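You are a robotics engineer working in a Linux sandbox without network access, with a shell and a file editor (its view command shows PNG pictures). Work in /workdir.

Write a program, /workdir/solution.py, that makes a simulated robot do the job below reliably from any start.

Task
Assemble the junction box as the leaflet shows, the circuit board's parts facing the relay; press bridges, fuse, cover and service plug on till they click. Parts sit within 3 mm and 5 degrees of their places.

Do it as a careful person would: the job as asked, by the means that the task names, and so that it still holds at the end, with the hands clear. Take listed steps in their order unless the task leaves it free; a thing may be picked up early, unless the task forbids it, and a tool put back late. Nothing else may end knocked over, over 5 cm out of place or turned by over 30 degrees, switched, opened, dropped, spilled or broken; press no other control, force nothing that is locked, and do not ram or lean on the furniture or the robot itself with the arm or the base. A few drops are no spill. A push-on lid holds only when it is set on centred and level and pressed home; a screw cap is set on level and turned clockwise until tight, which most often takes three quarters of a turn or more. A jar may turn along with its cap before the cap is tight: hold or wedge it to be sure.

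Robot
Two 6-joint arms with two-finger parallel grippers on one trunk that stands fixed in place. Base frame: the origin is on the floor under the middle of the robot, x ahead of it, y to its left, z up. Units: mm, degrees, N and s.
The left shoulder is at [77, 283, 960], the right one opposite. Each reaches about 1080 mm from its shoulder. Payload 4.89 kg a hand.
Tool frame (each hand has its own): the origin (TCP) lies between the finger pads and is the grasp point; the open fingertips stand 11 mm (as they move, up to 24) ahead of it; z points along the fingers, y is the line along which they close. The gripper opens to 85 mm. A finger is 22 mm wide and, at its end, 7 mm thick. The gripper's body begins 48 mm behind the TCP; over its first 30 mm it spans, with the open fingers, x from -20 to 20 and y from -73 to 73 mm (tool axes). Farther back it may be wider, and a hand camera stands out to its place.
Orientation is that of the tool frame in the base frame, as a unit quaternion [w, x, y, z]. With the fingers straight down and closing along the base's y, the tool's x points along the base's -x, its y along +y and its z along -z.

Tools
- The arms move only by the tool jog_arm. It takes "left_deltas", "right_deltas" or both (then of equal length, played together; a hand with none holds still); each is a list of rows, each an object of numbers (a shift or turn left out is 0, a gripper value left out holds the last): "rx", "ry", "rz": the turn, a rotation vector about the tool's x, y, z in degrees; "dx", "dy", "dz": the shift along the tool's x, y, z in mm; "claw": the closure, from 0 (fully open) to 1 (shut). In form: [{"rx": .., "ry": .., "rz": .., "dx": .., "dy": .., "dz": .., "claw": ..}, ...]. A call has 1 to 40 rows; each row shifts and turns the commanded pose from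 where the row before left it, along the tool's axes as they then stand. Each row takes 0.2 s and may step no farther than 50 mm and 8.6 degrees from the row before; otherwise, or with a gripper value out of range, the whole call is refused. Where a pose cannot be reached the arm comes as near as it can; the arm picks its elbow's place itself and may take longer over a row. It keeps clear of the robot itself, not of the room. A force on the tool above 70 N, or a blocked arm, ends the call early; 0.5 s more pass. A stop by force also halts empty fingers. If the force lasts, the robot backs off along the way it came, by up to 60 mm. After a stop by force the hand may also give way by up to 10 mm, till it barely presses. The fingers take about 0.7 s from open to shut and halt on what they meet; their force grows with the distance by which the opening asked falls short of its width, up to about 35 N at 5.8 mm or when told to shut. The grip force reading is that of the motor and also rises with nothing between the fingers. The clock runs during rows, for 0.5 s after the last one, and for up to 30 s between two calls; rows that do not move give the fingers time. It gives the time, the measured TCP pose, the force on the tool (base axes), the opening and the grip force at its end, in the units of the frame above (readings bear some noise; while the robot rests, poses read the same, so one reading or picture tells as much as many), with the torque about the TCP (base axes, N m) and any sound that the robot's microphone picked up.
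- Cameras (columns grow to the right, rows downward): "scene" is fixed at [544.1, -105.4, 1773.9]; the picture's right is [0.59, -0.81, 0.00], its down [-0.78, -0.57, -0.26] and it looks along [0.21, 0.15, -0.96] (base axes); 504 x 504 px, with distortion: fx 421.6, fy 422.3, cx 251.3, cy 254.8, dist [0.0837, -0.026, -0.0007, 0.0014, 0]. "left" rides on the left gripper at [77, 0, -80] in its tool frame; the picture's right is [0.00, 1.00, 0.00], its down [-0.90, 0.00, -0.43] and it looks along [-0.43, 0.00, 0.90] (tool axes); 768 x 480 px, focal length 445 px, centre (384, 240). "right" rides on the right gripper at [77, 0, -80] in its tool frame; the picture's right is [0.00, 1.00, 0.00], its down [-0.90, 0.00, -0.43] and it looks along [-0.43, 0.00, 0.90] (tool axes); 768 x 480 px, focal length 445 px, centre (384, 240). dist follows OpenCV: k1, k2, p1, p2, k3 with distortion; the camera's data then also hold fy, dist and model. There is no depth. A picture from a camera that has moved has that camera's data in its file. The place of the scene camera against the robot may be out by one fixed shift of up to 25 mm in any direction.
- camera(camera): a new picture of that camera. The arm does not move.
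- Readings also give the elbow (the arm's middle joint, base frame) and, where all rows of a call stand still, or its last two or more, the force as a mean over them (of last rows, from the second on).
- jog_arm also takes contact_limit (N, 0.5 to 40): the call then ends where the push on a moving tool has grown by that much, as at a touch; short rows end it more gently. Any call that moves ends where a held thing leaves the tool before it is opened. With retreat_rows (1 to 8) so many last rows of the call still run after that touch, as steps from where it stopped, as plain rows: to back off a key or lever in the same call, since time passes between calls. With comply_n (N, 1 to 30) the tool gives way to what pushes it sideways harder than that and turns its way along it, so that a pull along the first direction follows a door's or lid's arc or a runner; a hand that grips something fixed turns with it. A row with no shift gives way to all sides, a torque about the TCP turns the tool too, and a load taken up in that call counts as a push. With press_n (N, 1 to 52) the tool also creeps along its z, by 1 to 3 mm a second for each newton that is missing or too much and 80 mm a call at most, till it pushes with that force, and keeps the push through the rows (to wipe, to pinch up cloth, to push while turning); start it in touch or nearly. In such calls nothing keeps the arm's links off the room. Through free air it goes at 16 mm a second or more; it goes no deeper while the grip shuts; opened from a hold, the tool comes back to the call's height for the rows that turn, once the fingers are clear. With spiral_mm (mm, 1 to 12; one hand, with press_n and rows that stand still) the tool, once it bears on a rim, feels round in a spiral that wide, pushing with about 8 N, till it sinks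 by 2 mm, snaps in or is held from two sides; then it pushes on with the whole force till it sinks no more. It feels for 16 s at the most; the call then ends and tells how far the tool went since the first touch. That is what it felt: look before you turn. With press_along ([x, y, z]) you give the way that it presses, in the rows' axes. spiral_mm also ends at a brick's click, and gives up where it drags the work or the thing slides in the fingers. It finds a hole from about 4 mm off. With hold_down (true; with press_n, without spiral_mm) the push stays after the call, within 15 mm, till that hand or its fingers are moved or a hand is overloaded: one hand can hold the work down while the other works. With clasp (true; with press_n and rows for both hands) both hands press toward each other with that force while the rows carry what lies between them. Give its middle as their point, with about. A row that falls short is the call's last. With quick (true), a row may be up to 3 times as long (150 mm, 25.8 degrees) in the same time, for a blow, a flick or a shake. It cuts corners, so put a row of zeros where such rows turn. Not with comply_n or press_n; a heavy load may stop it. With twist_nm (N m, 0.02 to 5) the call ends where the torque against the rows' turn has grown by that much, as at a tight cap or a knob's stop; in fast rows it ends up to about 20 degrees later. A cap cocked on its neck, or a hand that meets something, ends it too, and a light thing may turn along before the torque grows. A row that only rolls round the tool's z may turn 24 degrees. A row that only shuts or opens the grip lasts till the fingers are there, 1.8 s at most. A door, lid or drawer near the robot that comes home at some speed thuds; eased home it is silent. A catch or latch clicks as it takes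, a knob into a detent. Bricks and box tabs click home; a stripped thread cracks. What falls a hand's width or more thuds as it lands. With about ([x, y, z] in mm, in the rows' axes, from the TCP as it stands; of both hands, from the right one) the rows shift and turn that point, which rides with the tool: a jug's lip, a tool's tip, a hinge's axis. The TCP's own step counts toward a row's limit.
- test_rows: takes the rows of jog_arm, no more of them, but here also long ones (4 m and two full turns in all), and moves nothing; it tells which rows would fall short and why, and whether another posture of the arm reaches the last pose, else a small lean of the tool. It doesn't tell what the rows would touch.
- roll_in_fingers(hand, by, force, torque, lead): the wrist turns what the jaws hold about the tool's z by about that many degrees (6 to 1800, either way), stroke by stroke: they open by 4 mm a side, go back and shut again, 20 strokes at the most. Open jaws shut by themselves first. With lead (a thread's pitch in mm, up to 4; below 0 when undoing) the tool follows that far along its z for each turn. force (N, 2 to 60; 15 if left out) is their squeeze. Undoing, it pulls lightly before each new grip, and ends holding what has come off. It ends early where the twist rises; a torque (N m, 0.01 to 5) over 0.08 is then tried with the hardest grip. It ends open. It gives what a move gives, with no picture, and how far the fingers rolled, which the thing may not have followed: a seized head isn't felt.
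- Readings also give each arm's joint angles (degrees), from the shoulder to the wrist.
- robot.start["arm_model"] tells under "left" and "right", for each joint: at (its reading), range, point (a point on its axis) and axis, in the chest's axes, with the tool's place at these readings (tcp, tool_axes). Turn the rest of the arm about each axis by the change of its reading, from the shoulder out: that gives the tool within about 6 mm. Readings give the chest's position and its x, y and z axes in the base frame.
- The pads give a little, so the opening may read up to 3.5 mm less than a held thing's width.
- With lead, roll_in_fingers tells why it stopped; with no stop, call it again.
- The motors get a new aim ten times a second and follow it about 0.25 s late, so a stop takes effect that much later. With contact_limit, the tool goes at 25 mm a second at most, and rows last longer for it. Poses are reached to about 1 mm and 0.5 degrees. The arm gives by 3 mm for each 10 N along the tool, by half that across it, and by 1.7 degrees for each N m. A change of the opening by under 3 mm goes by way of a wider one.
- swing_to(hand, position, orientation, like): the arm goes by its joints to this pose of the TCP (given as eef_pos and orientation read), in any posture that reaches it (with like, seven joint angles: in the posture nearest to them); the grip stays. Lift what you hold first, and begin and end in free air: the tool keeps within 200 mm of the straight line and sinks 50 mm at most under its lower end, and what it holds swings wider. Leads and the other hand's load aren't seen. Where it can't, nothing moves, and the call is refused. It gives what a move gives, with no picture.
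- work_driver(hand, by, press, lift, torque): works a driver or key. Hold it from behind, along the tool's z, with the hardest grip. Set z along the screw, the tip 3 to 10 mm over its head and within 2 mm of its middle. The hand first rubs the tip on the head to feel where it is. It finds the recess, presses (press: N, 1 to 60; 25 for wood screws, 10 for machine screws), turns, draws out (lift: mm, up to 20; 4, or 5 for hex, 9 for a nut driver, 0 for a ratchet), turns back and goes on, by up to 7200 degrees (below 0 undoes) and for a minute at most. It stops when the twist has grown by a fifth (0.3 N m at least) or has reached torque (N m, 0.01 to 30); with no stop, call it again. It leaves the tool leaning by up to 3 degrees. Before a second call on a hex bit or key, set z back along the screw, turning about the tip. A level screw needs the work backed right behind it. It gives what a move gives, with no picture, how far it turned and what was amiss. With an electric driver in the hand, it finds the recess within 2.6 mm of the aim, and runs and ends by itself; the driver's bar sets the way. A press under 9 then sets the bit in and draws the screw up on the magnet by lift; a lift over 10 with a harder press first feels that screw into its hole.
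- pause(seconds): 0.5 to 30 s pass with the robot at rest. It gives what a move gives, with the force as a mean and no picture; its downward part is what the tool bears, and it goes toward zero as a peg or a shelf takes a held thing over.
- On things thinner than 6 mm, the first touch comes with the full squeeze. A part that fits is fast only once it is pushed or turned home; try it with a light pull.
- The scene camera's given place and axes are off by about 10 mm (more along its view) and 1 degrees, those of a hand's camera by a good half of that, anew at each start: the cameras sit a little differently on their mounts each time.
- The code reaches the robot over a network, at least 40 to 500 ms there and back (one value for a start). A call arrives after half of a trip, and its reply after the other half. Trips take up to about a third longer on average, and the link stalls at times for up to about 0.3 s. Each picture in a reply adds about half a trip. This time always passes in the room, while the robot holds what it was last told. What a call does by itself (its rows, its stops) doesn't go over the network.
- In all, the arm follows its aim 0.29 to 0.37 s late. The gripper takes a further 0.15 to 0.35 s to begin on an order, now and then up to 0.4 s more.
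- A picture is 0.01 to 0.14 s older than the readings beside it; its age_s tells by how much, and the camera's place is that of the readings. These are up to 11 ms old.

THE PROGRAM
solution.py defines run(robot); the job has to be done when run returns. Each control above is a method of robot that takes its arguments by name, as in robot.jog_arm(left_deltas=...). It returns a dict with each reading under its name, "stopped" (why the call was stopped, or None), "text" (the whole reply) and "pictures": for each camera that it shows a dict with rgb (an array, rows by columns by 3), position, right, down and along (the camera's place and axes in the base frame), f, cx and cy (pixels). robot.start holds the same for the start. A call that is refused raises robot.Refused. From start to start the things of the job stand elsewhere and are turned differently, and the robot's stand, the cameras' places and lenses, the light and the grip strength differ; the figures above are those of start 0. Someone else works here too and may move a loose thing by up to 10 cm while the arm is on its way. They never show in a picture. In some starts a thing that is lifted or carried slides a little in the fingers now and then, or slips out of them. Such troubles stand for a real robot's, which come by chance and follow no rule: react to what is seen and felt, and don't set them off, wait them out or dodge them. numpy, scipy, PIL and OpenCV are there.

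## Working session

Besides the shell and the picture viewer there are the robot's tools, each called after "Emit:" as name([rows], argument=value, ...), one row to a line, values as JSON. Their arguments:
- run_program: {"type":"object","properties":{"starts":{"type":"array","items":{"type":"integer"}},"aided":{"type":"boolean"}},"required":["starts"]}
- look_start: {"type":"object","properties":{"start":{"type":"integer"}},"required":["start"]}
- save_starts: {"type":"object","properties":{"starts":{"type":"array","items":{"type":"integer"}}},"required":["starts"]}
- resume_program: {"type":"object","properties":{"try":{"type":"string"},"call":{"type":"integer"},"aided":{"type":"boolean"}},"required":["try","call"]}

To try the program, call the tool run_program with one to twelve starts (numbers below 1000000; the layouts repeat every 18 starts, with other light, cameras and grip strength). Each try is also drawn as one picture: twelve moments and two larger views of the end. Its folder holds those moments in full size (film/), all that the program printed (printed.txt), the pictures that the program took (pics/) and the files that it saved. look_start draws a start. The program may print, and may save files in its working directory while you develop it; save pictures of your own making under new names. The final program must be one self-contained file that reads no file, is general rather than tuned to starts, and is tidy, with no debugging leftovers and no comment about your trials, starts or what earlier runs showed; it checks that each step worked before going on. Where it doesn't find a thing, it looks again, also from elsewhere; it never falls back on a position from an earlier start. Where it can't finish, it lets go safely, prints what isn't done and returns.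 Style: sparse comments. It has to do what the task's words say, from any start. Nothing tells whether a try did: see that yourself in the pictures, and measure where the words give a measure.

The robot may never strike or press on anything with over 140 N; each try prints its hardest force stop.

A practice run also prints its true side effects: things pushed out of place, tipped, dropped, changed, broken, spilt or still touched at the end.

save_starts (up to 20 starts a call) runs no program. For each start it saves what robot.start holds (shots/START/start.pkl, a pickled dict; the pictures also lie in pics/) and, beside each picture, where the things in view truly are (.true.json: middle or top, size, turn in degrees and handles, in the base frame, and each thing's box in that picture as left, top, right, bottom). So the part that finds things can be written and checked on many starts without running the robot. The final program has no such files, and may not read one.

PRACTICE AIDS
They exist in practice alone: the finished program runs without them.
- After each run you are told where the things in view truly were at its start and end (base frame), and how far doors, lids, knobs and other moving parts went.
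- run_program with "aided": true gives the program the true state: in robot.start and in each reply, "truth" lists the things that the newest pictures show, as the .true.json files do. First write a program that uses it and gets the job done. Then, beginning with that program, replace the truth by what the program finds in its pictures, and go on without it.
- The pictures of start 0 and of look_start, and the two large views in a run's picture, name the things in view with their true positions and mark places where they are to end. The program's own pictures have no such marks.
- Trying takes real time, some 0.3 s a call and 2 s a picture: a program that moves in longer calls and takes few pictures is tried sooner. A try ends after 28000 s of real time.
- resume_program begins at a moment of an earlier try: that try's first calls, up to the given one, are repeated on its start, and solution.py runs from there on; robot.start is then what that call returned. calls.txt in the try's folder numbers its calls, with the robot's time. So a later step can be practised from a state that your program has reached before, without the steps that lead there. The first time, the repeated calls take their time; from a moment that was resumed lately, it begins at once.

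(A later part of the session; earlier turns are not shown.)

```bash
cd /workdir && sed -n 278,306p src/2_vision.py; cat src/3_arm.py
```

```text
def on_bench(view, thing):
    """Whether bench shows round a thing."""
    angles = np.linspace(0, 2 * np.pi, 24, endpoint=False)
    ring = np.vstack([thing.middle + (thing.kind.radius + out) * np.c_[np.cos(angles), np.sin(angles), 0 * angles] for out in (8, 25)])
    ring = ring[view.sees(ring)]
    return len(ring) > 8 and view.sample(view.mask("bench"), view.project(ring)[0][None]).mean() > 0.25


# ---------------------------------------------------------------- fitting outlines to edges

def outline_points(view, boxes, T, others):
    """Points on the visible outlines of a shape's boxes, with their outward normals in the picture."""
    found = []
    for k, b in enumerate(boxes):
        if np.isnan(b[7]):
            continue
        core = b[:3] + b[6] + CORNERS * (b[3:6] - b[:3] - 2 * b[6])
        pixels, _ = view.project(apply(T, core))
        hull = cv2.convexHull(pixels.astype(np.float32), returnPoints=False)[:, 0]
        for i, j in zip(hull, np.roll(hull, -1)):
            along = pixels[j] - pixels[i]
            length = norm(along)
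            count = int(np.clip((length - 4) / 4, 1, 45))
            if length > 3:
                normal = np.array([along[1], -along[0]]) / length
                normal *= np.sign(normal @ (pixels[i] - pixels.mean(0)))
                share = (2 + (np.arange(count)[:, None] + 0.5) * (length - 4) / count) / length
                found.append(np.c_[core[i] + share * (core[j] - core[i]), np.tile([*normal, k], (count, 1))])
    found = np.vstack(found + [np.zeros((0, 6))])


# ---------------------------------------------------------------- the arms

CAMERA = np.array([[0, -0.903, -0.43, 77], [1, 0, 0, 0], [0, -0.43, 0.903, -80], [0, 0, 0, 1]], float)
WIDEST = 85.0


def fingertip(gap):
    """How far the fingertips stand ahead of the TCP."""
    return 24.1 - 55 * (1 - np.sqrt(1 - ((gap / 2 - 5) / 58) ** 2))


def finger_boxes(gap):
    tip = fingertip(gap)
    return np.array([box(0, s * (gap / 2 + out), length, width, tip - back, tip - front) for s in SIDES
                     for out, length, width, back, front in ((3.5, 23.5, 9, 39, -1), (10.5, 16, 8, 40, 5), (16, 33, 36, 70, 37))])


def hand_balls(gap):
    """Balls (x, y, z, radius) that cover the fingers, the gripper, its camera and the wrist."""
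    finger = ([[x, 3.6, -back, 3.7] for x in (-7.5, 0, 7.5) for back in (3.6, 11, 19, 27)]
              + [[x, 10, -back, 3.7] for x in (-3.5, 3.5) for back in (9.5, 17, 25)]
              + [[-6, 9, -42, 10], [6, 9, -42, 10], [0, 26, -53, 10]])
    return np.array([[x, s * (gap / 2 + y), fingertip(gap) + z, radius] for s in SIDES for x, y, z, radius in finger]
                    + [[0, y, -67, 21] for y in (-53, -26, 0, 26, 53)]
                    + [[82, 0, -98, 30], [55, 0, -115, 16], [-42, 0, -103, 27],
                       [0, 0, -125, 40], [0, 0, -165, 42], [0, 0, -205, 46], [0, 0, -255, 62]])


def downward(yaw, tilt=0.0):
    """The tool pointing down, leaning by tilt away from its camera."""
    return pose(yaw=yaw, pitch=180 - tilt)


def aimed(target, yaw, tilt, reach):
    """The tool's pose at which its camera looks at a point from that far."""
    camera = downward(yaw, tilt) @ CAMERA
    return shifted(downward(yaw, tilt), *(target - camera[:3, 2] * reach - camera[:3, 3]))


def lean_and_yaw(T):
    axis = np.cross([0, 0, -1], T[:3, 2])
    lean = axis / max(norm(axis), 1e-9) * np.degrees(np.arctan2(norm(axis), -T[2, 2]))
    return lean, yaw_of(screw([0, 0, 0, *-lean]) @ T @ downward(0))


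@dataclass
class Load:
    kind: Kind
    T: np.ndarray           # in the tool's frame
    seen: np.ndarray        # the same, as the hand's camera makes it out
    opening: float          # of the fingers, to let go of it
    depth: float            # how far they then have to draw back
    dropped: bool = False


class Arm:
    def __init__(self, robot, side, readings):
        self.robot, self.side, self.readings = robot, side, readings
        model = robot.start["arm_model"][side]
        points, axes = np.array(model["point"]), np.array(model["axis"])
        self.shoulder = points[0] + robot.start["chest position"]
        self.upper = norm(np.cross(points[3] - points[1], axes[1]))
        self.fore = norm(np.cross(points[4] - points[3], axes[1]))
        self.offset = (points[6] - points[0]) @ axes[1]
        self.wrist = abs((points[6] - points[5]) @ axes[5])
        self.length = (points[5] - model["tcp"]) @ UP
        self.outward = np.sign(self.shoulder[1])
        self.rest = pose(420, 480 * self.outward, 1080) @ downward(0)
        self.picture = robot.start["pictures"][side]
        self.camera = inv(self.T) @ View(self.picture).given
        self.mount = np.eye(4)
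        self.aim = self.T       # the commanded pose
        self.partner = None
        self.load = None
        self.clicked = False

    @property
    def T(self):
        w, x, y, z = self.readings[self.side + "_orientation"]
        return shifted(screw([0, 0, 0, *Rotation.from_quat([x, y, z, w]).as_rotvec(degrees=True)]), *self.readings[self.side + "_eef_pos"])

    @property
    def gap(self):
        return float(np.clip(self.readings[self.side + "_finger_gap"], 0, WIDEST))

    @property
    def holding(self):
        return bool(self.load) and not self.load.dropped and self.gap > 0.7

    def joints(self, T):
        """For one tool pose or many: the wrist's first joint as seen from the shoulder, the way to it from the second, and ahead."""
        centre = T[..., :3, 3] - self.length * T[..., :3, 2] - self.shoulder
        heading = np.arctan2(centre[..., 1], centre[..., 0]) - np.arcsin(np.clip(self.offset / norm(centre[..., :2], axis=-1), -1, 1))
        ahead = np.stack([np.cos(heading), np.sin(heading), 0 * heading], -1)
        link = unit(np.cross(T[..., :3, 2], np.cross(ahead, UP)))
        return centre + self.wrist * link - self.offset * np.cross(UP, ahead), link, ahead

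    def posture(self, T):
        """The distance from shoulder to wrist, the last joint's angle and the arm's heading."""
        wrist, link, ahead = self.joints(T)
        roll = np.arctan2((link * T[..., :3, 1]).sum(-1), (link * T[..., :3, 0]).sum(-1))
        return norm(wrist, axis=-1), np.degrees(roll), np.degrees(np.arctan2(ahead[..., 1], ahead[..., 0]))

    def reaches(self, T, spare=0.0):
        stretch, roll, _ = self.posture(T)
        return (230 < stretch) & (stretch < self.upper + self.fore - 6 - spare) & (abs(roll) < 172 - spare / 2)

    def body(self, poses, gap=None):
        """Balls that cover hand, wrist and forearm at each pose: with that gap, else as the hand is, with its load."""
        poses, balls = np.asarray(poses), hand_balls(self.gap if gap is None else gap)
        if self.load and gap is None:
            balls = np.vstack([balls, np.pad(apply(self.load.T, self.load.kind.skin), ((0, 0), (0, 1)))])
        wrist, _, ahead = self.joints(poses)
        stretch, aside = norm(wrist, axis=1, keepdims=True), np.cross(UP, ahead)
        bend = np.arccos(np.clip((self.fore ** 2 + stretch ** 2 - self.upper ** 2) / (2 * self.fore * stretch), -1, 1))
        forearm = np.sin(bend) * np.cross(unit(wrist), aside) - np.cos(bend) * unit(wrist)
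        links = [wrist + share * self.offset * aside for share in (0, 0.5, 1)] + [wrist + far * forearm for far in (70, 140, 210)]
        centres = np.hstack([ride(poses, balls[:, :3]), np.stack(links, 1) + self.shoulder])
        radii = np.r_[balls[:, 3], 56, 48, 52, 45, 45, 45]
        return np.dstack([centres, np.tile(radii, (len(poses), 1))])

    def line(self, A, B, shares):
        """Poses between two, turning the way round that the last joint allows."""
        (lean_a, yaw_a), (lean_b, yaw_b) = lean_and_yaw(A), lean_and_yaw(B)
        swing = sum(self.posture(B)[1:]) - sum(self.posture(A)[1:])
        turn = swing + wrap(yaw_b - yaw_a - swing)
        shares = np.array(shares)[:, None]
        leans = Rotation.from_rotvec(lean_a + shares * (lean_b - lean_a), degrees=True)
        poses = np.tile(np.eye(4), (len(shares), 1, 1))
        poses[:, :3, :3] = (leans * Rotation.from_rotvec((yaw_a + shares * turn) * UP, degrees=True)).as_matrix()
        poses[:, :3, 3] = A[:3, 3] + shares * (B[:3, 3] - A[:3, 3])
        return poses @ downward(0)

    def steps(self, A, B, shift, turn):
        """How many steps of this size the line takes."""
        poses = self.line(A, B, np.linspace(0, 1, 5))
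        return max(apart(A, B)[0] / shift, sum(apart(*pair)[1] for pair in zip(poses, poses[1:])) / turn)

    def hear(self, reply):
        self.readings.update(reply)
        self.clicked |= "snap" in str(reply.get("heard"))
        if self.load and "left the tool" in str(reply["stopped"]):
            self.load.dropped = True
        return reply

    def call(self, rows, **options):
        return self.hear(self.robot.jog_arm(**{self.side + "_deltas": rows}, **options))

    def follow(self, poses, **options):
        """Runs through the poses; gives the reply of the last call."""
        while True:
            rows = []
            for T in poses[:40]:
                step, self.aim = inv(self.aim) @ T, T
                rows.append(dict(zip(("dx", "dy", "dz", "rx", "ry", "rz"), map(float, [*step[:3, 3], *turn_of(step)]))))
            reply, poses = self.call(rows, **options), poses[40:]
            if reply["stopped"] or apart(self.aim, self.T)[0] > 15:
                self.aim = self.T
                return reply
            if not len(poses):
                return reply

    def travel(self, waypoints, speed=40.0):
        poses, start = [], self.aim
        for goal in waypoints:
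            count = int(self.steps(start, goal, speed, 7.5) + 3)
            pace = np.minimum(np.minimum(np.arange(count) + 1, (count - np.arange(count)) * 0.9), 3)
            poses.extend(self.line(start, goal, np.cumsum(pace) / pace.sum()))
            start = goal
        reply = self.follow(poses + 3 * [start])
        if reply["stopped"] or apart(start, self.T)[0] > 15:
            raise Trouble(f"the {self.side} arm was stopped: {reply['stopped']}")

    def settle(self, goal):
        """A short move in free air that ends free of the drift that relative rows gather."""
        if apart(self.aim, goal)[0] > 12:
            self.travel([goal], 20)
        x, y, z, w = Rotation.from_matrix(goal[:3, :3]).as_quat().tolist()
        try:
            reply = self.hear(self.robot.swing_to(hand=self.side, position=goal[:3, 3].tolist(), orientation=[w, x, y, z],
                                                  like=self.readings[self.side + "_joint angles"]))
            self.aim = self.T if reply["stopped"] else goal
        except self.robot.Refused as refusal:
            log("swing refused", refusal)  #D
            self.aim = self.T
            reply = self.creep(goal, 3)
        if reply["stopped"]:
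            raise Trouble(f"the {self.side} arm was stopped: {reply['stopped']}")

    def creep(self, goal, step, limit=None):
        """A slow straight move; with limit it ends at a touch of that force."""
        start, count = self.aim, int(self.steps(self.aim, goal, step, 2.0)) + 1
        reply = self.follow(self.line(start, goal, np.arange(1, count + 1) / count), **({"contact_limit": limit} if limit else {}))
        if "on the row's line" in (reply["stopped"] or ""):
            way = goal[:3, 3] - start[:3, 3]
            self.aim, = self.line(start, goal, [(self.T[:3, 3] - start[:3, 3]) @ way / max(way @ way, 1e-6)])
        return reply

    def open_to(self, gap):
        return self.call([{"claw": float(np.clip(1 - gap / WIDEST, 0, 1))}])

    def view(self, T=None):
        """The last picture; with T, placed as if the tool had stood there."""
        view = View(self.picture, self.mount)
        if T is not None:
            view.T = T @ self.camera @ self.mount
        view.tool = view.T @ inv(self.camera @ self.mount)
        view.blockers = [(finger_boxes(self.gap), view.tool)]
        return view

    def look(self):
        reply = self.robot.camera(camera=self.side)
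        _STATE["truth"] = reply.get("truth") or []  #D
        self.picture = reply["pictures"][self.side]
        keep(self, self.view())  #D
        return self.view()
```

```bash
cd /workdir && cat src/4_plan.py
```

```text
# ---------------------------------------------------------------- what stands on the bench

SMALL = (CONTACTOR, BRIDGE, FUSE, RESISTOR, RELAY, PLUG, HOLDER)
REACH = np.array([330.0, -750.0]), np.array([1200.0, 750.0])
BENCH_GUESS = 740.0


def between(balls, others):
    """The room between each of many balls and a set of others."""
    return (cdist(balls[:, :3], others[:, :3]) - others[:, 3]).min(1) - balls[:, 3]


class Bench:
    """The things seen so far, and the room that they leave."""

    def __init__(self):
        self.floor = BENCH_GUESS
        self.base = None
        self.loose = []
        self.fitted = {}        # seat: the Thing in it
        self.board_is_out = False

    @property
    def things(self):
        return [thing for thing in (self.base, *self.fitted.values(), *self.loose) if thing]

    def move_base(self, T):
        for thing in self.fitted.values():
            thing.T = T @ inv(self.base.T) @ thing.T
        self.base.T = T

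    def shapes(self, but=()):
        """What can hide other things; the cover is clear."""
        return [(thing.kind.boxes, thing.T) for thing in self.things if thing not in but and thing.kind is not COVER]

    def all_of(self, kind):
        return sorted((thing for thing in self.loose if thing.kind is kind), key=lambda thing: -thing.score)

    def stands(self, thing):
        return thing.T[2, 2] > 0.9999 and abs(thing.T[2, 3] - self.floor) < 1

    def gaps(self, balls, but=()):
        """The room between each ball and the things, as far as that is small."""
        centres, radii = balls[:, :3], balls[:, 3]
        gaps = np.full(len(balls), np.inf)
        for thing in self.things:
            if thing not in but:
                points = apply(thing.T, thing.kind.points)
                near = np.flatnonzero(centres[:, 2] - radii < points[:, 2].max() + 35)
                for k in (0, 1):
                    near = near[abs(centres[near, k] - thing.middle[k]) - radii[near] < abs(points[:, k] - thing.middle[k]).max() + 35]
                if len(near):
                    gaps[near] = np.minimum(gaps[near], distance(thing.kind.boxes, apply(inv(thing.T), centres[near])) - thing.blur)
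        return gaps - radii

    def rooms(self, arm, poses, gap=None, but=()):
        """For each pose of an arm, the least room between it and anything else."""
        balls = arm.body(poses, gap).reshape(-1, 4)
        gaps = np.minimum(self.gaps(balls, but), balls[:, 2] - balls[:, 3] - self.floor)
        if arm.partner.load:
            gaps = np.minimum(gaps, between(balls, arm.partner.body([arm.partner.aim], arm.partner.gap)[0]))
        return gaps.reshape(len(poses), -1).min(1)

    def wanted(self):
        """The kinds that still have to be somewhere on the bench, once for each part."""
        return [HOLDER if seat.kind is BOARD and not self.board_is_out else seat.kind for seat in SEATS if seat not in self.fitted]

    def note(self, view, seen, kinds, low, high):
        """Takes in what a picture shows, and doubts what it should show but does not."""
        for old in [thing for thing in self.loose if thing.kind in kinds and self.stands(thing)]:
            again = [new for new in seen if new.kind is old.kind and norm(new.middle - old.middle) < min(old.kind.radius, 30)]
            if again:
                new = again[0]
                seen.remove(new)
                if new.score > old.score - 0.15:
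                    flip = new.kind.symmetric and apart(old.T, new.T)[1] > 90
                    old.T = new.T @ pose(yaw=180 * flip)
                old.score = max(old.score, new.score)
            elif ((low + 40 < old.middle[:2]) & (old.middle[:2] < high - 40)).all() \
                    and view.sees(apply(old.T, old.kind.points), 12, self.shapes([old])).all():
                old.score -= 0.25
        self.loose = [thing for thing in self.loose if thing.score > 0.3] + seen
        for kind in kinds:
            for thing in self.all_of(kind)[self.wanted().count(kind):]:
                if thing.score < 0.7:
                    self.loose.remove(thing)

    def note_large(self, view):
        """Notes the leaflet and the cover; gives what looks like the base."""
        leaflets = self.all_of(LEAFLET) + spot_leaflet(view, self.floor, *REACH)
        self.loose = [thing for thing in self.loose if thing.kind is not LEAFLET] + sorted(leaflets, key=lambda thing: -thing.score)[:1]
        hidden = [hull for thing in self.all_of(LEAFLET) for hull in hulls(thing, 10)]
        if COVER in self.wanted():
            self.note(view, spot_cover(view, self.floor, *REACH, hidden), [COVER], *REACH)
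        return spot_base(view, self.floor, *REACH, hidden)

    def note_small(self, view, low, high):
        kinds = [kind for kind in SMALL if kind in self.wanted()]
        hidden = [hull for thing in self.things if thing.kind not in SMALL or not self.stands(thing) for hull in hulls(thing, 3)]
        self.note(view, spot_parts(view, kinds, self.floor, low, high, hidden), kinds, low, high)

    def note_near(self, view, at):
        if COVER in self.wanted() and all(map(self.stands, self.all_of(COVER))):
            self.note(view, spot_cover(view, self.floor, at - 320, at + 320), [COVER], at - 320, at + 320)
        self.note_small(view, at - 190, at + 190)


# ---------------------------------------------------------------- ways through the room

def route(bench, arm, goal):
    """Waypoints to the goal that keep clear of things and within reach; a load is carried low."""
    start, margin = arm.aim, 18.0 if arm.load else 30.0
    low, high = sorted((start[2, 3], goal[2, 3]))
    tightest = bench.rooms(arm, [start, goal]).min()

    def tolls(poses):
        room = bench.rooms(arm, poses)
        toll = 1 + (np.maximum(margin - room, 0) / 2.5) ** 2 + bool(arm.load) * (poses[:, 2, 3] - low) / 30
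        free = arm.reaches(poses) | (norm(poses[:, :3, 3] - start[:3, 3], axis=1) < 2)
        return np.where(free & (room > min(4, tightest - 1)), toll, np.inf)

    def straight(A, B):
        steps = arm.steps(A, B, 8, 4)
        return 8 * steps * tolls(arm.line(A, B, (np.arange(int(steps) + 1) + 0.5) / int(steps + 1))).mean()

    if straight(start, goal) <= 9 * arm.steps(start, goal, 8, 4):
        return [goal]

    # A lattice of poses: along the straight line, on many levels, and drawn in toward the shoulder.
    steps = arm.steps(start, goal, 14, 7)
    line = arm.line(start, goal, np.linspace(0, 1, int(steps) + 2))
    levels = np.unique(np.r_[np.arange(low, max(high + 40, bench.floor + 250), 12), high])
    inward = unit((arm.shoulder - line[:, :3, 3]) * [1, 1, 0])
    for pulls in (np.arange(0, 50, 16), np.arange(0, 300, 16)):
        nodes = np.tile(line[:, None, None], (1, len(levels), len(pulls), 1, 1))
        nodes[..., :3, 3] += pulls[:, None] * inward[:, None, None]
        nodes[..., 2, 3] = levels[:, None]
        toll = np.concatenate([tolls(layer.reshape(-1, 4, 4)) for layer in nodes])
        index = np.arange(len(toll)).reshape(nodes.shape[:3])
        nodes, padded = nodes.reshape(-1, 4, 4), np.pad(index, 1, "edge")
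        edges = []
        for step in product((1, 2), (0, 1, 2), (0, 1, 2)):
            a, b = index.ravel(), padded[tuple(slice(k, k + n) for k, n in zip(step, index.shape))].ravel()
            edges.append(a * len(toll) + b)
        a, b = np.divmod(np.unique(edges), len(toll))
        along = (a // index[0].size != b // index[0].size) * 14 * steps / (len(line) - 1)
        weights = (np.maximum(norm(nodes[a, :3, 3] - nodes[b, :3, 3], axis=1), along) + 0.01) * (toll[a] + toll[b]) / 2
        first, last = (index[k, levels.searchsorted(T[2, 3]), 0] for k, T in ((0, start), (-1, goal)))
        spent, before = dijkstra(coo_matrix((weights, (a, b)), (len(toll),) * 2), indices=first, return_predecessors=True)
        if np.isfinite(spent[last]):
            break
    else:
        raise Trouble(f"there is no free way for the {arm.side} arm")

    path = [last]
    while path[0] != first:
        path.insert(0, before[path[0]])
    waypoints = []
    while len(path) > 1:
        skip = next(k for k in range(len(path) - 1, 0, -1)
                    if k == 1 or straight(nodes[path[0]], nodes[path[k]]) < 1.08 * (spent[path[k]] - spent[path[0]]) + 5)
        path = path[skip:]
        waypoints.append(nodes[path[0]])
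    return waypoints


# ---------------------------------------------------------------- ways to hold a part

@dataclass(eq=False)
class Grip:
    T: np.ndarray           # the tool's pose on the part
    width: float
    cost: float
    depth: float            # how far the fingertips pass the part's nearest point
    rest: np.ndarray        # how the part is set down from this grip
    by_edges: bool          # of a board that lies flat: the fingertips go down to what it lies on


EDGE_DEPTH = 5.0


@cache
def grips(kind):
    found = []

    def add(point, turn, tilt, width, past, cost, by_edges=False):
        for yaw in (turn, turn + 180):
            T = pose(*point, yaw) @ downward(0, tilt) @ pose(z=past - fingertip(width))
            rest = np.eye(4)
            if abs(tilt) >= 90:
                rest = pose(pitch=90 * np.sign(tilt)) @ pose(yaw=-yaw) @ pose(*-kind.middle)
                rest = shifted(rest, z=-apply(rest, kind.points)[:, 2].min())
            found.append(Grip(T, width, cost, fingertip(width) - apply(inv(T), kind.points)[:, 2].min(), rest, by_edges))

    for (rank, (turn, width, y, foot, top)), tilt in product(enumerate(kind.grips), range(-56, 57, 8)):
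        tip = foot + 11 * abs(np.sin(np.radians(tilt)))
        add((0, y, (tip + top) / 2), turn, tilt, width, (top - tip) / 2 / np.cos(np.radians(tilt)), abs(tilt) + 2 * (tilt < 0) + 25 * rank)
    if kind is BOARD:
        for tilt in (90, -90):
            add((0, 0, kind.middle[2]), 90, tilt, kind.size[0], EDGE_DEPTH, 100, True)
    elif kind is not COVER:
        # Across its middle, for a part that lies on its side or on its head.
        for axis, tilt, side, past in product((0, 1), (45, 57, 135, 147), SIDES, (7, 3, 0, -2.5)):
            add(kind.middle, 90 - 90 * axis, side * tilt, kind.size[axis], past, 60 + tilt / 3 - 3 * past)
    return sorted(found, key=lambda grip: grip.cost)


@dataclass
class Plan:
    thing: Thing
    arm: Arm
    grip: Grip
    opening: float
    cost: float
    seated: np.ndarray = None       # the part's pose on the base, if it goes straight there
    staged: np.ndarray = None       # else its pose on the bench; with neither it goes to the other hand


def takes(bench, arm, grip, T, thing=None):
    """The opening with which the arm can take a part at T or let go of it there, if any."""
    tool = T @ grip.T
    if tool[2, 2] < -0.5 and arm.reaches(tool, 2) and arm.reaches(shifted(tool, z=25)):
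        poses = [tool @ pose(z=-back - grip.by_edges * (EDGE_DEPTH + 4)) for back in (0, 10, 25, 45, 70)]
        if bench.rooms(arm, poses[:1], grip.width, [thing])[0] > 2:
            for play in (18, 12, 7):
                if bench.rooms(arm, poses, min(grip.width + play, WIDEST), [thing]).min() > 2:
                    return min(grip.width + play, WIDEST)
    return None


def direct_plans(bench, arms, thing, T, seat, most):
    """Ways to take a part at T and seat it, with grips that cost at most so much."""
    for arm, grip in product(arms, grips(seat.kind)):
        if grip.cost <= most and (opening := takes(bench, arm, grip, T, thing)):
            for goal in [seat.T @ pose(yaw=turn) for turn in ((0, 180) if seat.kind.symmetric else (0,))]:
                if takes(bench, arm, grip, bench.base.T @ goal, thing):
                    stretch, roll, _ = arm.posture(np.array([T, bench.base.T @ goal]) @ grip.T)
                    strain = np.maximum(stretch - 700, 0).sum() / 15 + (abs(roll).sum() + np.ptp(roll)) / 60 + (grip.width + 18 - opening) / 2
                    yield Plan(thing, arm, grip, opening, grip.cost + strain, seated=goal)


def free_places(bench, arm, grip, thing):
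    """Poses on the bench at which the arm can set a part down, the handiest first."""
    places = np.array([[x, y, bench.floor + 20] for x, y in product(range(480, 841, 40), range(-440, 441, 40))])
    places = places[bench.gaps(np.pad(places, ((0, 0), (0, 1)), constant_values=thing.kind.radius), [thing]) > 29]
    for place in sorted(places, key=lambda place: norm(place - thing.middle) + 0.7 * norm(place - bench.base.middle))[:60]:
        goals = [pose(*place[:2], bench.floor, yaw_of(thing.T) + turn) @ grip.rest for turn in range(0, 360, 45)]
        yield from (goal for goal in sorted(goals, key=lambda goal: apart(goal, thing.T)[1]) if takes(bench, arm, grip, goal, thing))


def make_plan(bench, arms, thing, seat):
    """Straight to the seat if an arm can do that, else by way of the bench or of the other hand."""
    plans = list(direct_plans(bench, arms, thing, thing.T, seat, 50 if seat.kind in (BOARD, COVER) else 18))
    if plans:
        return min(plans, key=lambda plan: plan.cost)
    picks = [Plan(thing, arm, grip, opening, grip.cost + 50) for grip, arm in product(grips(thing.kind), arms)
             if (opening := takes(bench, arm, grip, thing.T, thing))]
    if seat.kind is BOARD:
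        return min((plan for plan in picks if plan.grip.by_edges), default=None,
                   key=lambda plan: norm(plan.arm.shoulder - thing.middle) + 200 * ((inv(plan.grip.T)[0, 2]) > 0))
    for plan in picks[:8]:
        for plan.staged in free_places(bench, plan.arm, plan.grip, thing):
            if plan.staged[2, 2] < 0.9 or any(then.cost < 12 for then in direct_plans(bench, arms, thing, plan.staged, seat, 0)):
                return plan
    return None


def meeting(bench, giver, seat):
    """A pose at which a hand can offer the board to the other one, low and near."""
    held, options = giver.load.T, []
    for x, y, tilt, turn, spin in product(range(520, 801, 70), range(-280, 281, 70), (60, 75), (0, 30, 60, -30), (0, 12, -12)):
        heading = giver.posture(pose(x, y, bench.floor) @ downward(0))[2]
        tool = downward(heading - turn * giver.outward, tilt) @ pose(yaw=spin + 180 * (held[0, 2] > 0))
        for z in (85, 115, 150):
            T = shifted(tool, *[x, y, bench.floor + z] - apply(tool @ held, BOARD.middle))
            options.append((apart(T, giver.aim)[0] + abs(y) + 3 * z + 3 * abs(spin) + tilt + 2 * abs(turn - 30), T))
    tools = np.array([T for _, T in sorted(options, key=lambda option: option[0])])
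    tools = tools[giver.reaches(tools, 4) & giver.reaches(tools @ pose(z=-50))]
    for tool in tools[np.minimum(bench.rooms(giver, tools), bench.rooms(giver, tools @ pose(z=-50))) > 16]:
        offered = giver.body([tool], giver.gap)[0]
        for plan in direct_plans(bench, [giver.partner], None, tool @ held, seat, 18):
            taking = giver.partner.body([tool @ held @ plan.grip.T @ pose(z=-back) for back in (0, 60)], plan.opening)
            if between(taking.reshape(-1, 4), offered).min() > 15:
                return tool
    raise Trouble("there is no place for the hands to meet")
```

```bash
cd /workdir && sed -n 1,270p src/5_job.py
```

```text
# ---------------------------------------------------------------- the job

class Job:
    def __init__(self, robot):
        readings = dict(robot.start)
        self.arms = left, right = [Arm(robot, side, readings) for side in ("left", "right")]
        left.partner, right.partner = right, left
        self.bench = Bench()
        self.missing = []       # (kind, where it was last known to be)
        self.plan = None
        _STATE["job"] = self  #D

    def move(self, arm, goal):
        if not arm.partner.load and apart(arm.partner.aim, arm.partner.rest)[0] > 30:
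            arm.partner.travel(route(self.bench, arm.partner, arm.partner.rest))
        arm.travel(route(self.bench, arm, goal), 30 if arm.load else 42)

    # ------------------------------------------------------------ looking round

    def overview(self):
        """Pictures of the whole bench, from high over it."""
        views = []
        for arm in self.arms:
            for x, y, tilt in ((560, 390, -20), (740, 390, -5), (740, 130, -5), (560, 130, -20)):
                T = aimed(np.array([x, y * arm.outward, self.bench.floor + 420]), 0, tilt, 0)
                self.move(arm, T)
                views.append((arm, arm.look()))
        return views

    def survey(self):
        bench = self.bench
        for arm in self.arms:
            arm.travel([arm.rest])
        views = self.overview()
        bases = [base for _, view in views for base in bench.note_large(view)]
        if not bases:
            raise Trouble("the base was not found")
        bench.base = max(bases, key=lambda base: base.score)
        self.calibrate()
        bench.loose = []
        for arm, view in views:
            view.T = view.given @ arm.mount
            bench.note_large(view)
        for _, view in views:
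            bench.note_small(view, *REACH)
        log_things(bench)  #D

    def calibrate(self):
        """Finds how the hand cameras sit, and the base's pose, from its lettering seen from all round."""
        bench, views = self.bench, []
        for arm in self.arms[::-1]:
            target = apply(bench.base.T, [0, 0, 20])
            heading = arm.posture(shifted(downward(0), *target))[2]
            for turn, tilts, reach in ((0, (-22,), 340), (0, (18,), 260), (-80, (0, -20), 250), (-150, (-22, -35), 270),
                                       (80, (12, -5, -20), 300), (150, (-5, -22, -35), 250)):
                for tilt in tilts:
                    T = aimed(target, heading + turn, tilt, reach)
                    if arm.reaches(T, 10) and bench.rooms(arm, [T], WIDEST)[0] > 30:
                        self.move(arm, T)
                        views.append((arm, arm.look()))
                        break
        guess, x = bench.base.T, np.zeros(16)
        scales = np.array([8, 8, 8, .6, .6, .6] * 2 + [20, 20, 20, 5])

        def solution(x):
            return {arm: screw(x[6 * k:6 * k + 6]) for k, arm in enumerate(self.arms)}, guess @ pose(*x[12:])

        def misses(x):
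            mounts, base = solution(x)
            return np.concatenate([(view.project(apply(base, LETTERS[k]), view.given @ mounts[arm])[0] - pixel) / 0.4
                                   for arm, view, k, pixel in seen] + [x / scales])

        for slack in (26, 5):
            seen = [(arm, view, *letter) for arm, view in views for letter in read_letters(view, bench.base.T, slack=slack).items()]
            if min(sum(sight[0] is arm for sight in seen) for arm in self.arms) < 8:
                raise Trouble("the base's lettering was not read")
            result = least_squares(misses, x, loss="soft_l1", x_scale=scales)
            x = result.x
            mounts, bench.base.T = solution(x)
            for arm, view in views:
                arm.mount = mounts[arm]
                view.T = view.given @ arm.mount
        log("calibration", len(views), len(seen), x.round(2), "rms", (0.4 * result.fun[:-16].std()).round(2))  #D
        if np.median(abs(result.fun[:-16])) > 2:
            raise Trouble("the pictures of the base do not agree")
        bench.floor = bench.base.T[2, 3]

    def look_at(self, target, reach, merit, arms=None):
        """A picture of a point, from where it has the most merit and is easy to take."""
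        options = []
        for arm in arms or self.arms:
            heading = arm.posture(shifted(downward(0), *target))[2]
            for turn, tilt in product(range(-160, 161, 40), (0, 15, -15)):
                T = aimed(target, heading + turn, tilt, reach)
                if arm.reaches(T, 15) and self.bench.rooms(arm, [T], None if arm.load else WIDEST)[0] > 25:
                    effort = abs(turn) / 400 + abs(tilt) / 100 + sum(apart(arm.aim, T)) / 1500
                    options.append((merit(arm.view(T)) - effort, arm, T))
        if not options:
            raise Trouble("there is no place to look from")
        _, arm, T = max(options, key=lambda option: option[0])
        self.move(arm, T)
        if not arm.load and arm.gap < WIDEST - 5:
            arm.open_to(WIDEST)
        return arm.look()

    def look_round(self, target, reach, count, arms=None):
        views = []

        def merit(view):
            return min([norm(view.eye - old.eye) / 100 for old in views] + [2.5]) + 2 * view.sees(target[None], others=self.bench.shapes())[0]

        for _ in range(count):
            views.append(self.look_at(target, reach, merit, arms))
        return views

    def hiding_base(self, view):
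        loads = [(arm.load.kind.boxes, view.tool @ arm.load.T) for arm in self.arms if arm.load and arm.load.kind is not COVER]
        return self.bench.shapes([self.bench.base]) + loads

    def find_base(self, part=None, unlike=()):
        """Reads the base's pose anew; gives the picture, which also shows the part."""
        bench, views = self.bench, list(unlike)

        def merit(view):
            shown = len(outline_points(view, part.kind.boxes, part.T, bench.shapes([part]))[0]) if part else 0
            letters = len(letters_due(view, bench.base.T, self.hiding_base(view)))
            return (0, 0, 3, 3.4, 3.5, 3.5)[letters] + np.sqrt(shown) / 2 + min([norm(view.eye - old.eye) / 70 for old in views] + [2])

        for reach in (240, 260, 340, 400):
            views.append(view := self.look_at(apply(bench.base.T, [0, 0, 25]), reach, merit, [arm for arm in self.arms if arm.load]))
            others = self.hiding_base(view)
            T = base_by_letters(view, bench.base.T, others, 5, 5, 2)
            if T is None:
                guesses = [base.T @ pose(yaw=turn) for base in spot_base(view, bench.floor, *REACH) for turn in (0, 180)]
                found = [T for guess in [bench.base.T, *guesses] if (T := base_by_letters(view, guess, others, 15, 15, 2)) is not None]
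                T = base_by_letters(view, found[0], others, 5, 5, 2) if found else None
            log("   base", None if T is None else brief(inv(bench.base.T) @ T), len(letters_due(view, bench.base.T, others)))  #D
            if T is not None:
                bench.move_base(T)
                return view
        raise Trouble("the base was not found again")

    # ------------------------------------------------------------ finding a part

    def search(self, kind, near):
        """Looks for a part in any pose: round a place, and then all over the bench."""
        bench = self.bench
        for wide in (False, True):
            if wide:
                views = [view for _, view in self.overview()]
                centre = stray_place(views, kind, bench.floor, *REACH, bench.things)
                near = bench.base.middle[:2] if centre is None else centre[:2]
            for reach, span in ((300, 170), (240, 70)):
                views = self.look_round(np.array([*near, bench.floor + 25]), reach, 3)
                centre = stray_place(views, kind, bench.floor, near - span, near + span, bench.things)
                if centre is None or norm(centre[:2] - near) < 50:
                    break
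                near = centre[:2]
            if centre is not None and (thing := self.make_out(views, kind, centre)):
                return self.take_in(thing)
        raise Trouble(f"no {kind.name} was found")

    def make_out(self, views, kind, centre):
        bench, at = self.bench, centre[:2]
        for thing in bench.loose:
            if bench.stands(thing) and thing.kind is not LEAFLET and norm(thing.middle - centre) < thing.kind.radius + 80:
                T, share = fit(views, thing.kind, thing.T, thing.T, [4, 4, 0, 0, 0, 3], bench.shapes([thing]))
                thing.T = T if share > 0.55 else thing.T
        standing = spot_cover(views[0], bench.floor, at - 200, at + 200) if kind is COVER else []
        guesses = [thing.T for thing in standing] + [bench.base.T @ seat.T for seat in SEATS if seat.kind is kind and seat not in bench.fitted
                                                     and norm(apply(bench.base.T @ seat.T, kind.middle) - centre) < kind.radius]
        thing = spot_anyhow(views, kind, bench.floor, centre, bench.things, guesses)
        log("   made out", thing and (thing.middle, brief(thing.T), thing.score), truth_of(kind))  #D
        if not thing or thing.score < 0.45:
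            return None
        if kind is BOARD and (turned := board_way_round(views, thing.T, bench.shapes())) is not None:
            thing.T = turned
        if thing.T[2, 2] > 0.997 and abs(thing.T[2, 3] - bench.floor) < 2.5:
            T = pose(*thing.T[:2, 3], bench.floor, yaw_of(thing.T))
            thing.T, _ = fit(views, kind, T, T, [1, 1, 0, 0, 0, 1], bench.shapes())
        thing.views, thing.score = views, 0.9
        return thing

    def take_in(self, thing):
        """A part that was found is loose, unless it sits in its seat."""
        bench = self.bench
        for seat, turn in product(SEATS, (0, 180) if thing.kind.symmetric else (0,)):
            home = bench.base.T @ seat.T @ pose(yaw=turn)
            off = inv(home) @ thing.T
            if seat.kind is thing.kind and seat not in bench.fitted and norm(off[:2, 3]) < 2.5 and norm(turn_of(off)) < 4 \
                    and off[2, 3] < (seat.entry - 4 if seat.clicks else 2):
                bench.fitted[seat] = Thing(seat.kind, home)
                if seat.clicks:
                    self.press(seat)
                return
        bench.loose.append(thing)

    def find_board(self):
        """Takes in the board where it stands in its holder."""
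        bench = self.bench
        for holder in bench.all_of(HOLDER)[:1]:
            views = self.look_round(holder.middle, 250, 2)
            for view in views:
                bench.note_near(view, holder.middle[:2])
            holder.kind, T = EMPTY_HOLDER, holder.T @ pose(z=4)
            T, share = fit(views, BARE_BOARD, T, T, [3, 1, 0, 3, 0, 2], bench.shapes())
            log("   board", share, brief(T))  #D
            if share > 0.5 and (T := board_way_round(views, T, bench.shapes())) is not None:
                bench.loose.append(Thing(BOARD, T, 0.9, views=views))
            else:
                self.missing.append((BOARD, holder.middle[:2]))
        bench.board_is_out = True
        bench.loose = [thing for thing in bench.loose if thing.kind is not HOLDER]

    def choose(self, seat):
        """The best plan for any of the loose parts that suit the seat."""
        bench = self.bench
        things = bench.all_of(seat.kind)[:bench.wanted().count(seat.kind)]
        plans = [plan for thing in things if (plan := make_plan(bench, self.arms, thing, seat))]
        if not plans:
            for thing in things:
                self.lose(thing)
            raise Trouble(f"the {seat.kind.name} can't be gripped where it lies")
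        return min(plans, key=lambda plan: plan.cost - 1000 * (not bench.stands(plan.thing)))

    def lose(self, thing):
        self.bench.loose = [other for other in self.bench.loose if other is not thing]
        self.missing.append((thing.kind, thing.middle[:2]))

    # ------------------------------------------------------------ picking up

    def measure(self, thing, views):
        """Corrects a part's pose by pictures; the last of them has to show it about where it was."""
        bench, kind = self.bench, thing.kind
        others = bench.shapes([thing])
        for some in (views[-1:], views):
            if bench.stands(thing):
                T, share = fit(some, kind, thing.T, thing.T, [3, 3, 0, 0, 0, 2], others)
            else:
                T, share = fit(some, kind, thing.T, thing.T @ pose(*kind.middle), [1, 1, 1, 1, 1, 1], others)
            log("   measured", brief(T), "share", share, "moved", brief(inv(thing.T) @ T))  #D
            if share < (0.55 if bench.stands(thing) else 0.3):
                self.lose(thing)
                raise Trouble(f"the {kind.name} is not where it was")
        thing.T = T

    def pick(self, plan):
        arm, grip, thing, bench = plan.arm, plan.grip, plan.thing, self.bench
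        self.plan, near = plan, grip.depth + 12

        def tool(back):
            return thing.T @ grip.T @ pose(z=-back)

        backs = [back for back in ((170, 140, 110, 80) if thing.kind is COVER else (110, 90, 70, 50))
                 if back > near and arm.reaches(tool(back)) and bench.rooms(arm, [tool(back)], WIDEST)[0] > 10]
        if arm.gap < WIDEST - 5:
            arm.open_to(WIDEST)
        self.move(arm, tool(backs[0] if backs else near + 10))
        views = [*thing.views, arm.look()]
        bench.note_near(views[-1], thing.middle[:2])
        self.measure(thing, views)
        arm.open_to(plan.opening)
        arm.settle(tool(near))
        self.measure(thing, [*views, arm.look()])
        if apart(arm.aim, tool(near))[0] > 1:
            arm.settle(tool(near - 2))
        arm.creep(tool(0), *((2, 3) if grip.by_edges else (4, 6)))
        if apart(arm.T, tool(0))[0] > 3 + EDGE_DEPTH * grip.by_edges:
```

```bash
cd /workdir && sed -n 270,520p src/5_job.py; cat dev/devlib.py dev/build.py dev/show.py
```

```text
        if apart(arm.T, tool(0))[0] > 3 + EDGE_DEPTH * grip.by_edges:
            self.lose(thing)
            raise Trouble(f"the fingers met something on the way to the {thing.kind.name}")
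        arm.open_to(0)
        log("   gap", arm.gap, "force", arm.force, "off", brief(inv(tool(0)) @ arm.T))  #D
        if not max(grip.width - 4, 0.7) < arm.gap < grip.width + 2.5:
            arm.open_to(plan.opening)
            self.lose(thing)
            raise Trouble(f"the {thing.kind.name} was not gripped")

        # The fingers centre the part and square it up.
        view = arm.look()
        off = inv(view.tool) @ thing.T @ grip.T
        held = screw(np.r_[off[:3, 3], turn_of(off)] * [1, 0, 1, 0, 1, 0]) @ inv(grip.T)
        bench.loose = [other for other in bench.loose if other is not thing]
        seen, _ = fit([view], thing.kind, view.tool @ held, view.tool @ pose(z=10), [.8, .5, .8, 0, 1, 0], bench.shapes())
        arm.load = Load(thing.kind, held, inv(view.tool) @ seen, plan.opening, grip.depth)
        if arm.partner.load:
            self.let_go(arm.partner)
        else:
            self.lift(arm, thing)

    def lift(self, arm, thing):
        """Lifts a part clear of its neighbours, and puts it back if it slides."""
        poses = [T for z in range(25, 100, 8) if arm.reaches(T := shifted(arm.aim, z=z))] or [shifted(arm.aim, z=25)]
        reply = arm.creep(poses[np.argmax(self.bench.rooms(arm, poses) > 8)], 4, 12)
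        log("   lifted", reply["stopped"], arm.gap, arm.force)  #D
        if self.follow_slide(arm) > 4 or reply["stopped"]:
            self.lower(arm, thing.T)
            raise Trouble(f"the {thing.kind.name} did not come up as it should")

    def follow_slide(self, arm, view=None):
        """Corrects the load's pose by as much as it has slid down in the fingers; gives that."""
        load = arm.load
        if not arm.holding:
            raise Trouble(f"the {load.kind.name} slipped out")
        view, others = view or arm.look(), self.bench.shapes()
        down = unit(view.tool[:3, 1] * view.tool[2, 1] - UP)
        slides = np.arange(-6, 24, 0.5)
        poses = [shifted(view.tool @ load.seen, *slide * down) for slide in slides]
        scores = np.array([level_evidence(view, load.kind, T, others) for T in poses]) - 0.003 * abs(slides)
        best = scores.argmax()
        log("   hold", slides[best], scores[best], scores[slides == 0], truth_held(arm))  #D
        if abs(slides[best]) < 2 or scores[best] < max(0.3, scores[slides == 0][0] + 0.2):
            return 0.0
        T = poses[best]
        if slides[best] > 8:
            T, _ = fit([view], load.kind, T, view.tool @ pose(z=20), [.7, 0, 1, 0, 2.5, 0], others)
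        change = inv(view.tool) @ T @ inv(load.seen)
        load.T, load.seen = change @ load.T, change @ load.seen
        return slides[best]

    def hand_over(self, giver, seat):
        """Turns a board that was taken flat upright, for the other hand to take by its top."""
        bench, taker = self.bench, giver.partner
        for _ in range(2):
            self.move(giver, meeting(bench, giver, seat))
            own = giver.look()
            board = Thing(BOARD, own.tool @ giver.load.T, 0.9)
            bench.loose.append(board)
            try:
                views = [own, *self.look_round(board.middle, 230, 3, [taker])]
            finally:
                bench.loose.remove(board)
            for freedom in (4, 1.5):
                board.T, share = fit(views, BARE_BOARD, board.T, board.T @ pose(*BOARD.middle), [freedom] * 6)
            log("   offered", share, brief(inv(own.tool @ giver.load.T) @ board.T), truth_of(BOARD))  #D
            board.T, board.views = board_way_round(views, board.T, ()), views
            if share < 0.5 or board.T is None or not giver.holding:
                break
            giver.load.T = giver.load.seen = inv(own.tool) @ board.T
            if plans := list(direct_plans(bench, [taker], board, board.T, seat, 33)):
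                bench.loose.append(board)
                try:
                    self.pick(plan := min(plans, key=lambda plan: plan.cost))
                finally:
                    self.missing, bench.loose = [], [thing for thing in bench.loose if thing is not board]
                return plan
        raise Trouble("the circuit board was not handed over")

    # ------------------------------------------------------------ putting down

    def let_go(self, arm):
        load, arm.load = arm.load, None
        arm.open_to(load.opening)
        arm.creep(arm.aim @ pose(z=-load.depth - 15), 5)

    def lower(self, arm, goal):
        """Lowers the load till it rests, and lets go."""
        thing = Thing(arm.load.kind, goal, 0.9)
        arm.creep(shifted(goal, z=-6) @ inv(arm.load.T), 2, 4)
        log("   set down", brief(inv(goal) @ arm.T @ arm.load.T))  #D
        if arm.holding and self.bench.stands(thing) and apart(arm.T @ arm.load.T, goal)[1] < 3:
            self.bench.loose.append(thing)
        else:
            self.lose(thing)
        self.let_go(arm)

    def set_down(self, arm, goal):
        self.move(arm, shifted(goal, z=20) @ inv(arm.load.T))
        self.follow_slide(arm)
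        self.lower(arm, goal)

    def insert(self, plan, seat):
        arm, load, bench = plan.arm, plan.arm.load, self.bench
        hover = seat.entry + (60 if seat.kind is COVER else 20)

        def tool(height, aside=(0, 0)):
            return shifted(bench.base.T @ pose(*aside) @ plan.seated, z=height) @ inv(load.T)

        def height():
            return (inv(bench.base.T @ plan.seated) @ arm.T @ load.T)[2, 3]

        def state(name, reply):  #D
            log("  ", name, brief(inv(bench.base.T @ plan.seated) @ arm.T @ load.T), arm.force, arm.gap, (reply["stopped"] or "")[15:55], reply.get("heard"))  #D
        for aside in ((0, 0), (0, 0), (0, 1.2), (0, -1.2), (2, 0), (-2, 0)):
            self.move(arm, tool(hover))
            view = arm.look()
            self.follow_slide(arm, view)
            others = self.hiding_base(view)
            T = base_by_letters(view, bench.base.T, others, 5, 0.5, 1)
            log("   hover base", None if T is None else brief(inv(bench.base.T) @ T), len(letters_due(view, bench.base.T, others)))  #D
            if T is not None:
                bench.move_base(T)
            elif len(letters_due(view, bench.base.T, others)):
                self.find_base()
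                self.move(arm, tool(hover))
                self.follow_slide(arm)
            arm.settle(tool(hover if seat.kind is COVER else seat.entry + 9, aside))
            arm.clicked = False
            reply = arm.creep(tool(-3, aside), 1.5, 10)
            state("down", reply)  #D
            if not arm.holding or (height() > 2 and not arm.clicked):
                self.follow_slide(arm)
            if arm.clicked or height() < (seat.entry - 3 if seat.clicks else 2 + 7 * (seat.kind is BOARD)):
                break
            arm.creep(tool(hover, aside), 3)
            self.find_base()
        else:
            raise Trouble(f"the {seat.name} does not go in")
        for limit in (20, 30):
            if seat.clicks and not arm.clicked:
                reply = arm.creep(tool(-16, aside), 1.5, limit)
                state(f"press {limit}", reply)  #D
        bench.fitted[seat] = Thing(seat.kind, bench.base.T @ plan.seated)
        load.opening = min(plan.grip.width + 12, plan.opening)
        self.let_go(arm)
        if seat.clicks and not arm.clicked:
            self.press(seat)

    def press(self, seat):
        """Presses a part home with the shut fingertips."""
        bench, part = self.bench, self.bench.fitted[seat]
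        for grip, arm in product(grips(seat.kind), self.arms):
            if grip.cost < 45 and takes(bench, arm, grip, part.T, part):
                _, _, y, _, top = seat.kind.grips[0]
                tool = part.T @ grip.T
                tool[:3, 3] = apply(part.T, [0, y, top]) - fingertip(0) * tool[:3, 2]
                self.move(arm, shifted(tool, z=seat.entry + 25))
                arm.open_to(0)
                arm.settle(shifted(tool, z=seat.entry + 10))
                arm.clicked = False
                reply = arm.creep(shifted(tool, z=-20), 1.5, 40)
                log("   pressed", brief(inv(tool) @ arm.T), reply["stopped"], arm.clicked)  #D
                arm.creep(shifted(tool, z=seat.entry + 25), 5)
                return

    def inspect(self, seat):
        """A part has to show in its seat, from one side or another."""
        bench, part, views = self.bench, self.bench.fitted[seat], []
        for _ in range(3):
            views.append(self.find_base(part, views))
            T, share = fit(views[-1:], seat.kind, part.T, part.T, [.6, .6, .6, .5, .5, .7], bench.shapes([part]))
            log("   seated", brief(inv(part.T) @ T), share, truth_of(seat.kind, part.middle))  #D
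            if share > 0.4 and apart(part.T, T)[0] < 2.3:
                return
        self.lose(bench.fitted.pop(seat))
        raise Trouble(f"the {seat.name} is not in its seat")

    # ------------------------------------------------------------ the steps

    def free_hands(self):
        """After a mishap: notes what was dropped, backs the empty hands off and sets down what is still held."""
        bench = self.bench
        for arm in sorted(self.arms, key=lambda arm: arm.holding):
            if arm.holding:
                thing = Thing(arm.load.kind, arm.T @ arm.load.T)
                grip = min(grips(thing.kind), key=lambda grip: sum(apart(grip.T, inv(arm.load.T))))
                goal = next(free_places(bench, arm, grip, thing), None)
                if goal is None:
                    self.lower(arm, shifted(thing.T, z=bench.floor - apply(thing.T, thing.kind.points)[:, 2].min()))
                else:
                    self.set_down(arm, goal)
                continue
            if arm.load:
                back = self.plan.thing.middle - arm.T[:3, 3]
                self.missing.append((arm.load.kind, (arm.T[:3, 3] + back * min(0.5, 50 / norm(back)))[:2]))
                arm.load = None
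            if arm.T[2, 3] < bench.floor + 130:
                arm.creep(arm.aim @ pose(z=-50), 6)

    def step(self, seat):
        bench = self.bench
        if seat.kind is BOARD and not bench.board_is_out:
            self.find_board()
        if self.missing or not bench.all_of(seat.kind):
            kind, near = self.missing.pop() if self.missing else (seat.kind, bench.base.middle[:2])
            self.find_base()
            self.search(kind, near)
            return
        plan = self.choose(seat)
        log(seat.name, plan.arm.side, "grip", plan.grip.cost, "direct" if plan.seated is not None else "staged", brief(plan.thing.T))  #D
        self.pick(plan)
        if plan.staged is not None:
            self.set_down(plan.arm, plan.staged)
            return
        self.insert(self.hand_over(plan.arm, seat) if plan.seated is None else plan, seat)
        self.inspect(seat)

    def assemble(self):
        mishaps, upset = Counter(), False
        while seat := next((seat for seat in SEATS if seat not in self.bench.fitted), None):
            try:
                if upset:
                    self.free_hands()
                upset = False
                self.step(seat)
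            except Trouble as trouble:
                print(f"{seat.name}: {trouble}")
                log("TROUBLE", trouble)  #D
                mishaps[seat] += 1
                upset = True
                if mishaps[seat] > 9:
                    raise


def run(robot):
    job = Job(robot)
    try:
        job.survey()
        job.assemble()
    except Trouble as trouble:
        print("GAVE UP", trouble)
    for arm in job.arms:
        job.move(arm, arm.rest)


import pickle as _pk, time as _time
_STATE = {"n": 0, "meta": [], "robot": None, "truth": {}}
np.set_printoptions(suppress=True, linewidth=200, precision=2)


def log(*a):
    print(*[round(float(x), 2) if isinstance(x, (float, np.floating)) else x for x in a], flush=True, file=_STATE.setdefault("log", None) or _STATE.update(log=open("log.txt", "w")) or _STATE["log"])


def brief(T):
    return np.r_[T[:3, 3], Rotation.from_matrix(T[:3, :3]).as_euler("ZYX", degrees=True)].round(1)


def log_things(bench):
    for t in bench.things:
        log("   thing", t.kind.name, brief(t.T), t.score)


def keep(arm, view):
    job = _STATE.get("job")
    _STATE["meta"].append(dict(side=arm.side, given=view.given, mount=arm.mount, tool=view.tool, gap=arm.gap, focal=view.focal,
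                               held=arm.load and (arm.load.kind.name, arm.load.T), clock=arm.readings["clock"],
                               floor=job and job.bench.floor,
                               truth=_STATE["truth"], things=job and [(t.kind.name, t.T, t.score) for t in job.bench.things]))
    log(f"      [look {len(_STATE['meta']) - 1} at {arm.readings['clock']}]")
    _pk.dump(_STATE["meta"], open("meta.pkl", "wb"))


def _truth(kind):
    tr = _STATE["truth"]
    tr = tr["things"] if isinstance(tr, dict) else tr
    return [t for t in tr if kind.name in t["name"] and "holder" not in t["name"]]


def truth_of(kind, near=None):
    c = _truth(kind)
    if near is not None and c:
        t = min(c, key=lambda t: norm(near - t["centre"]))
        return f"TRUE {(t['centre'] - near).round(1)} tilt {t['tilt']}"
    return "TRUE " + str([(t["centre"], t["yaw"], t["tilt"]) for t in c])


def truth_held(arm):
    return truth_of(arm.load.kind, apply(arm.view().tool @ arm.load.T, arm.load.kind.middle))
import sys,glob,re
final='final' in sys.argv
extra=[a for a in sys.argv[1:] if a.endswith('.py')]
s=''.join(open(f).read() for f in sorted(glob.glob('/workdir/src/*.py')))
if final:
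    s=''.join(l for l in s.splitlines(True) if not l.rstrip().endswith('#D')).replace(' as refusal:',':')
else:
    s+=open('/workdir/dev/devlib.py').read()
s+=''.join('\n\n'+open(f).read() for f in extra)
compile(s,'solution.py','exec')
open('/workdir/solution.py' if 'lib' not in sys.argv else '/workdir/dev/lib.py','w').write(s); print(len(s.splitlines()),'lines')
"""show.py RUN [o] idx... : montage of looks (o = overlay model)"""
import sys,glob,pickle,os
sys.path.insert(0,os.path.dirname(__file__))
from lib import *
KINDS={k.name:k for k in (CONTACTOR,BRIDGE,FUSE,RESISTOR,RELAY,BOARD,PLUG,COVER,BASE,HOLDER,EMPTY_HOLDER,LEAFLET)}
_c={}
def load(run,k):
    r,_,st=str(run).partition("."); d=glob.glob(f"/workdir/runs/{int(r):03d}_start{st or chr(42)}")[0]
    if d not in _c: _c[d]=(pickle.load(open(d+'/meta.pkl','rb')),[f for f in sorted(glob.glob(d+'/pics/*.png'),key=lambda f:int(os.path.basename(f).split('_')[0])) if not os.path.basename(f).startswith('000')])
    meta,files=_c[d]; m=meta[k]; G=m['given']
    pic=dict(rgb=cv2.imread(files[k+len(files)-len(meta)])[:,:,::-1],right=G[:3,0],down=G[:3,1],along=G[:3,2],position=G[:3,3],f=m['focal'],cx=384,cy=240)
    mount=m['mount']
    if (mount==np.eye(4)).all(): mount=next((x['mount'] for x in meta if x['side']==m['side'] and (x['mount']!=np.eye(4)).any()),mount)
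    C=np.median([inv(x['tool'])@x['given'] for x in meta if x['side']==m['side']],0); v=View(pic,mount); v.tool=G@inv(C); v.gap=m['gap']; v.blockers=[(finger_boxes(m['gap']),v.tool)]; v.meta=m
    v.things=[Thing(KINDS[n],T,s) for n,T,s in m['things'] or []]; v.held=m['held'] and Thing(KINDS[m['held'][0]],m['held'][1])
    return v
def draw(v,things,S=1,gamma=1):
    im=cv2.resize((255*(v.rgb/255)**gamma).astype(np.uint8)[:,:,::-1].copy(),None,fx=S,fy=S,interpolation=cv2.INTER_CUBIC)
    for t,c in things:
        for h in hulls(t):
            px,d=v.project(h)
            if d.min()>15: cv2.polylines(im,[cv2.convexHull((((px+.5)*S-.5)*16).round().astype(np.int32))],True,c,1,cv2.LINE_AA,4)
    return im
def montage(ims,cols,out='/workdir/tmp/a.png'):
    ims=ims+[ims[0]*0]*(-len(ims)%cols)
    cv2.imwrite(out,np.vstack([np.hstack(ims[i:i+cols]) for i in range(0,len(ims),cols)]))
if __name__=='__main__':
    o='o' in sys.argv; z='z' in sys.argv; ims=[]; run=sys.argv[1]
    for a in sys.argv[2:]:
        if a in 'oz': continue
        if ':' in a: run,a=a.split(':')
        v=load(run,int(a)); th=[(t,(0,255,0)) for t in v.things]+([(Thing(v.held.kind,v.tool@v.held.T),(255,0,255))] if v.held else [])
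        im=draw(v,th if o else [],2 if z else 1,.8)
        if z: im=im[300:960,384:1152].copy()
        cv2.putText(im,f'{run}:{a}',(5,22),0,.7,(0,0,255),2); ims.append(im)
    montage(ims,2 if len(ims)<=6 else 3)
```

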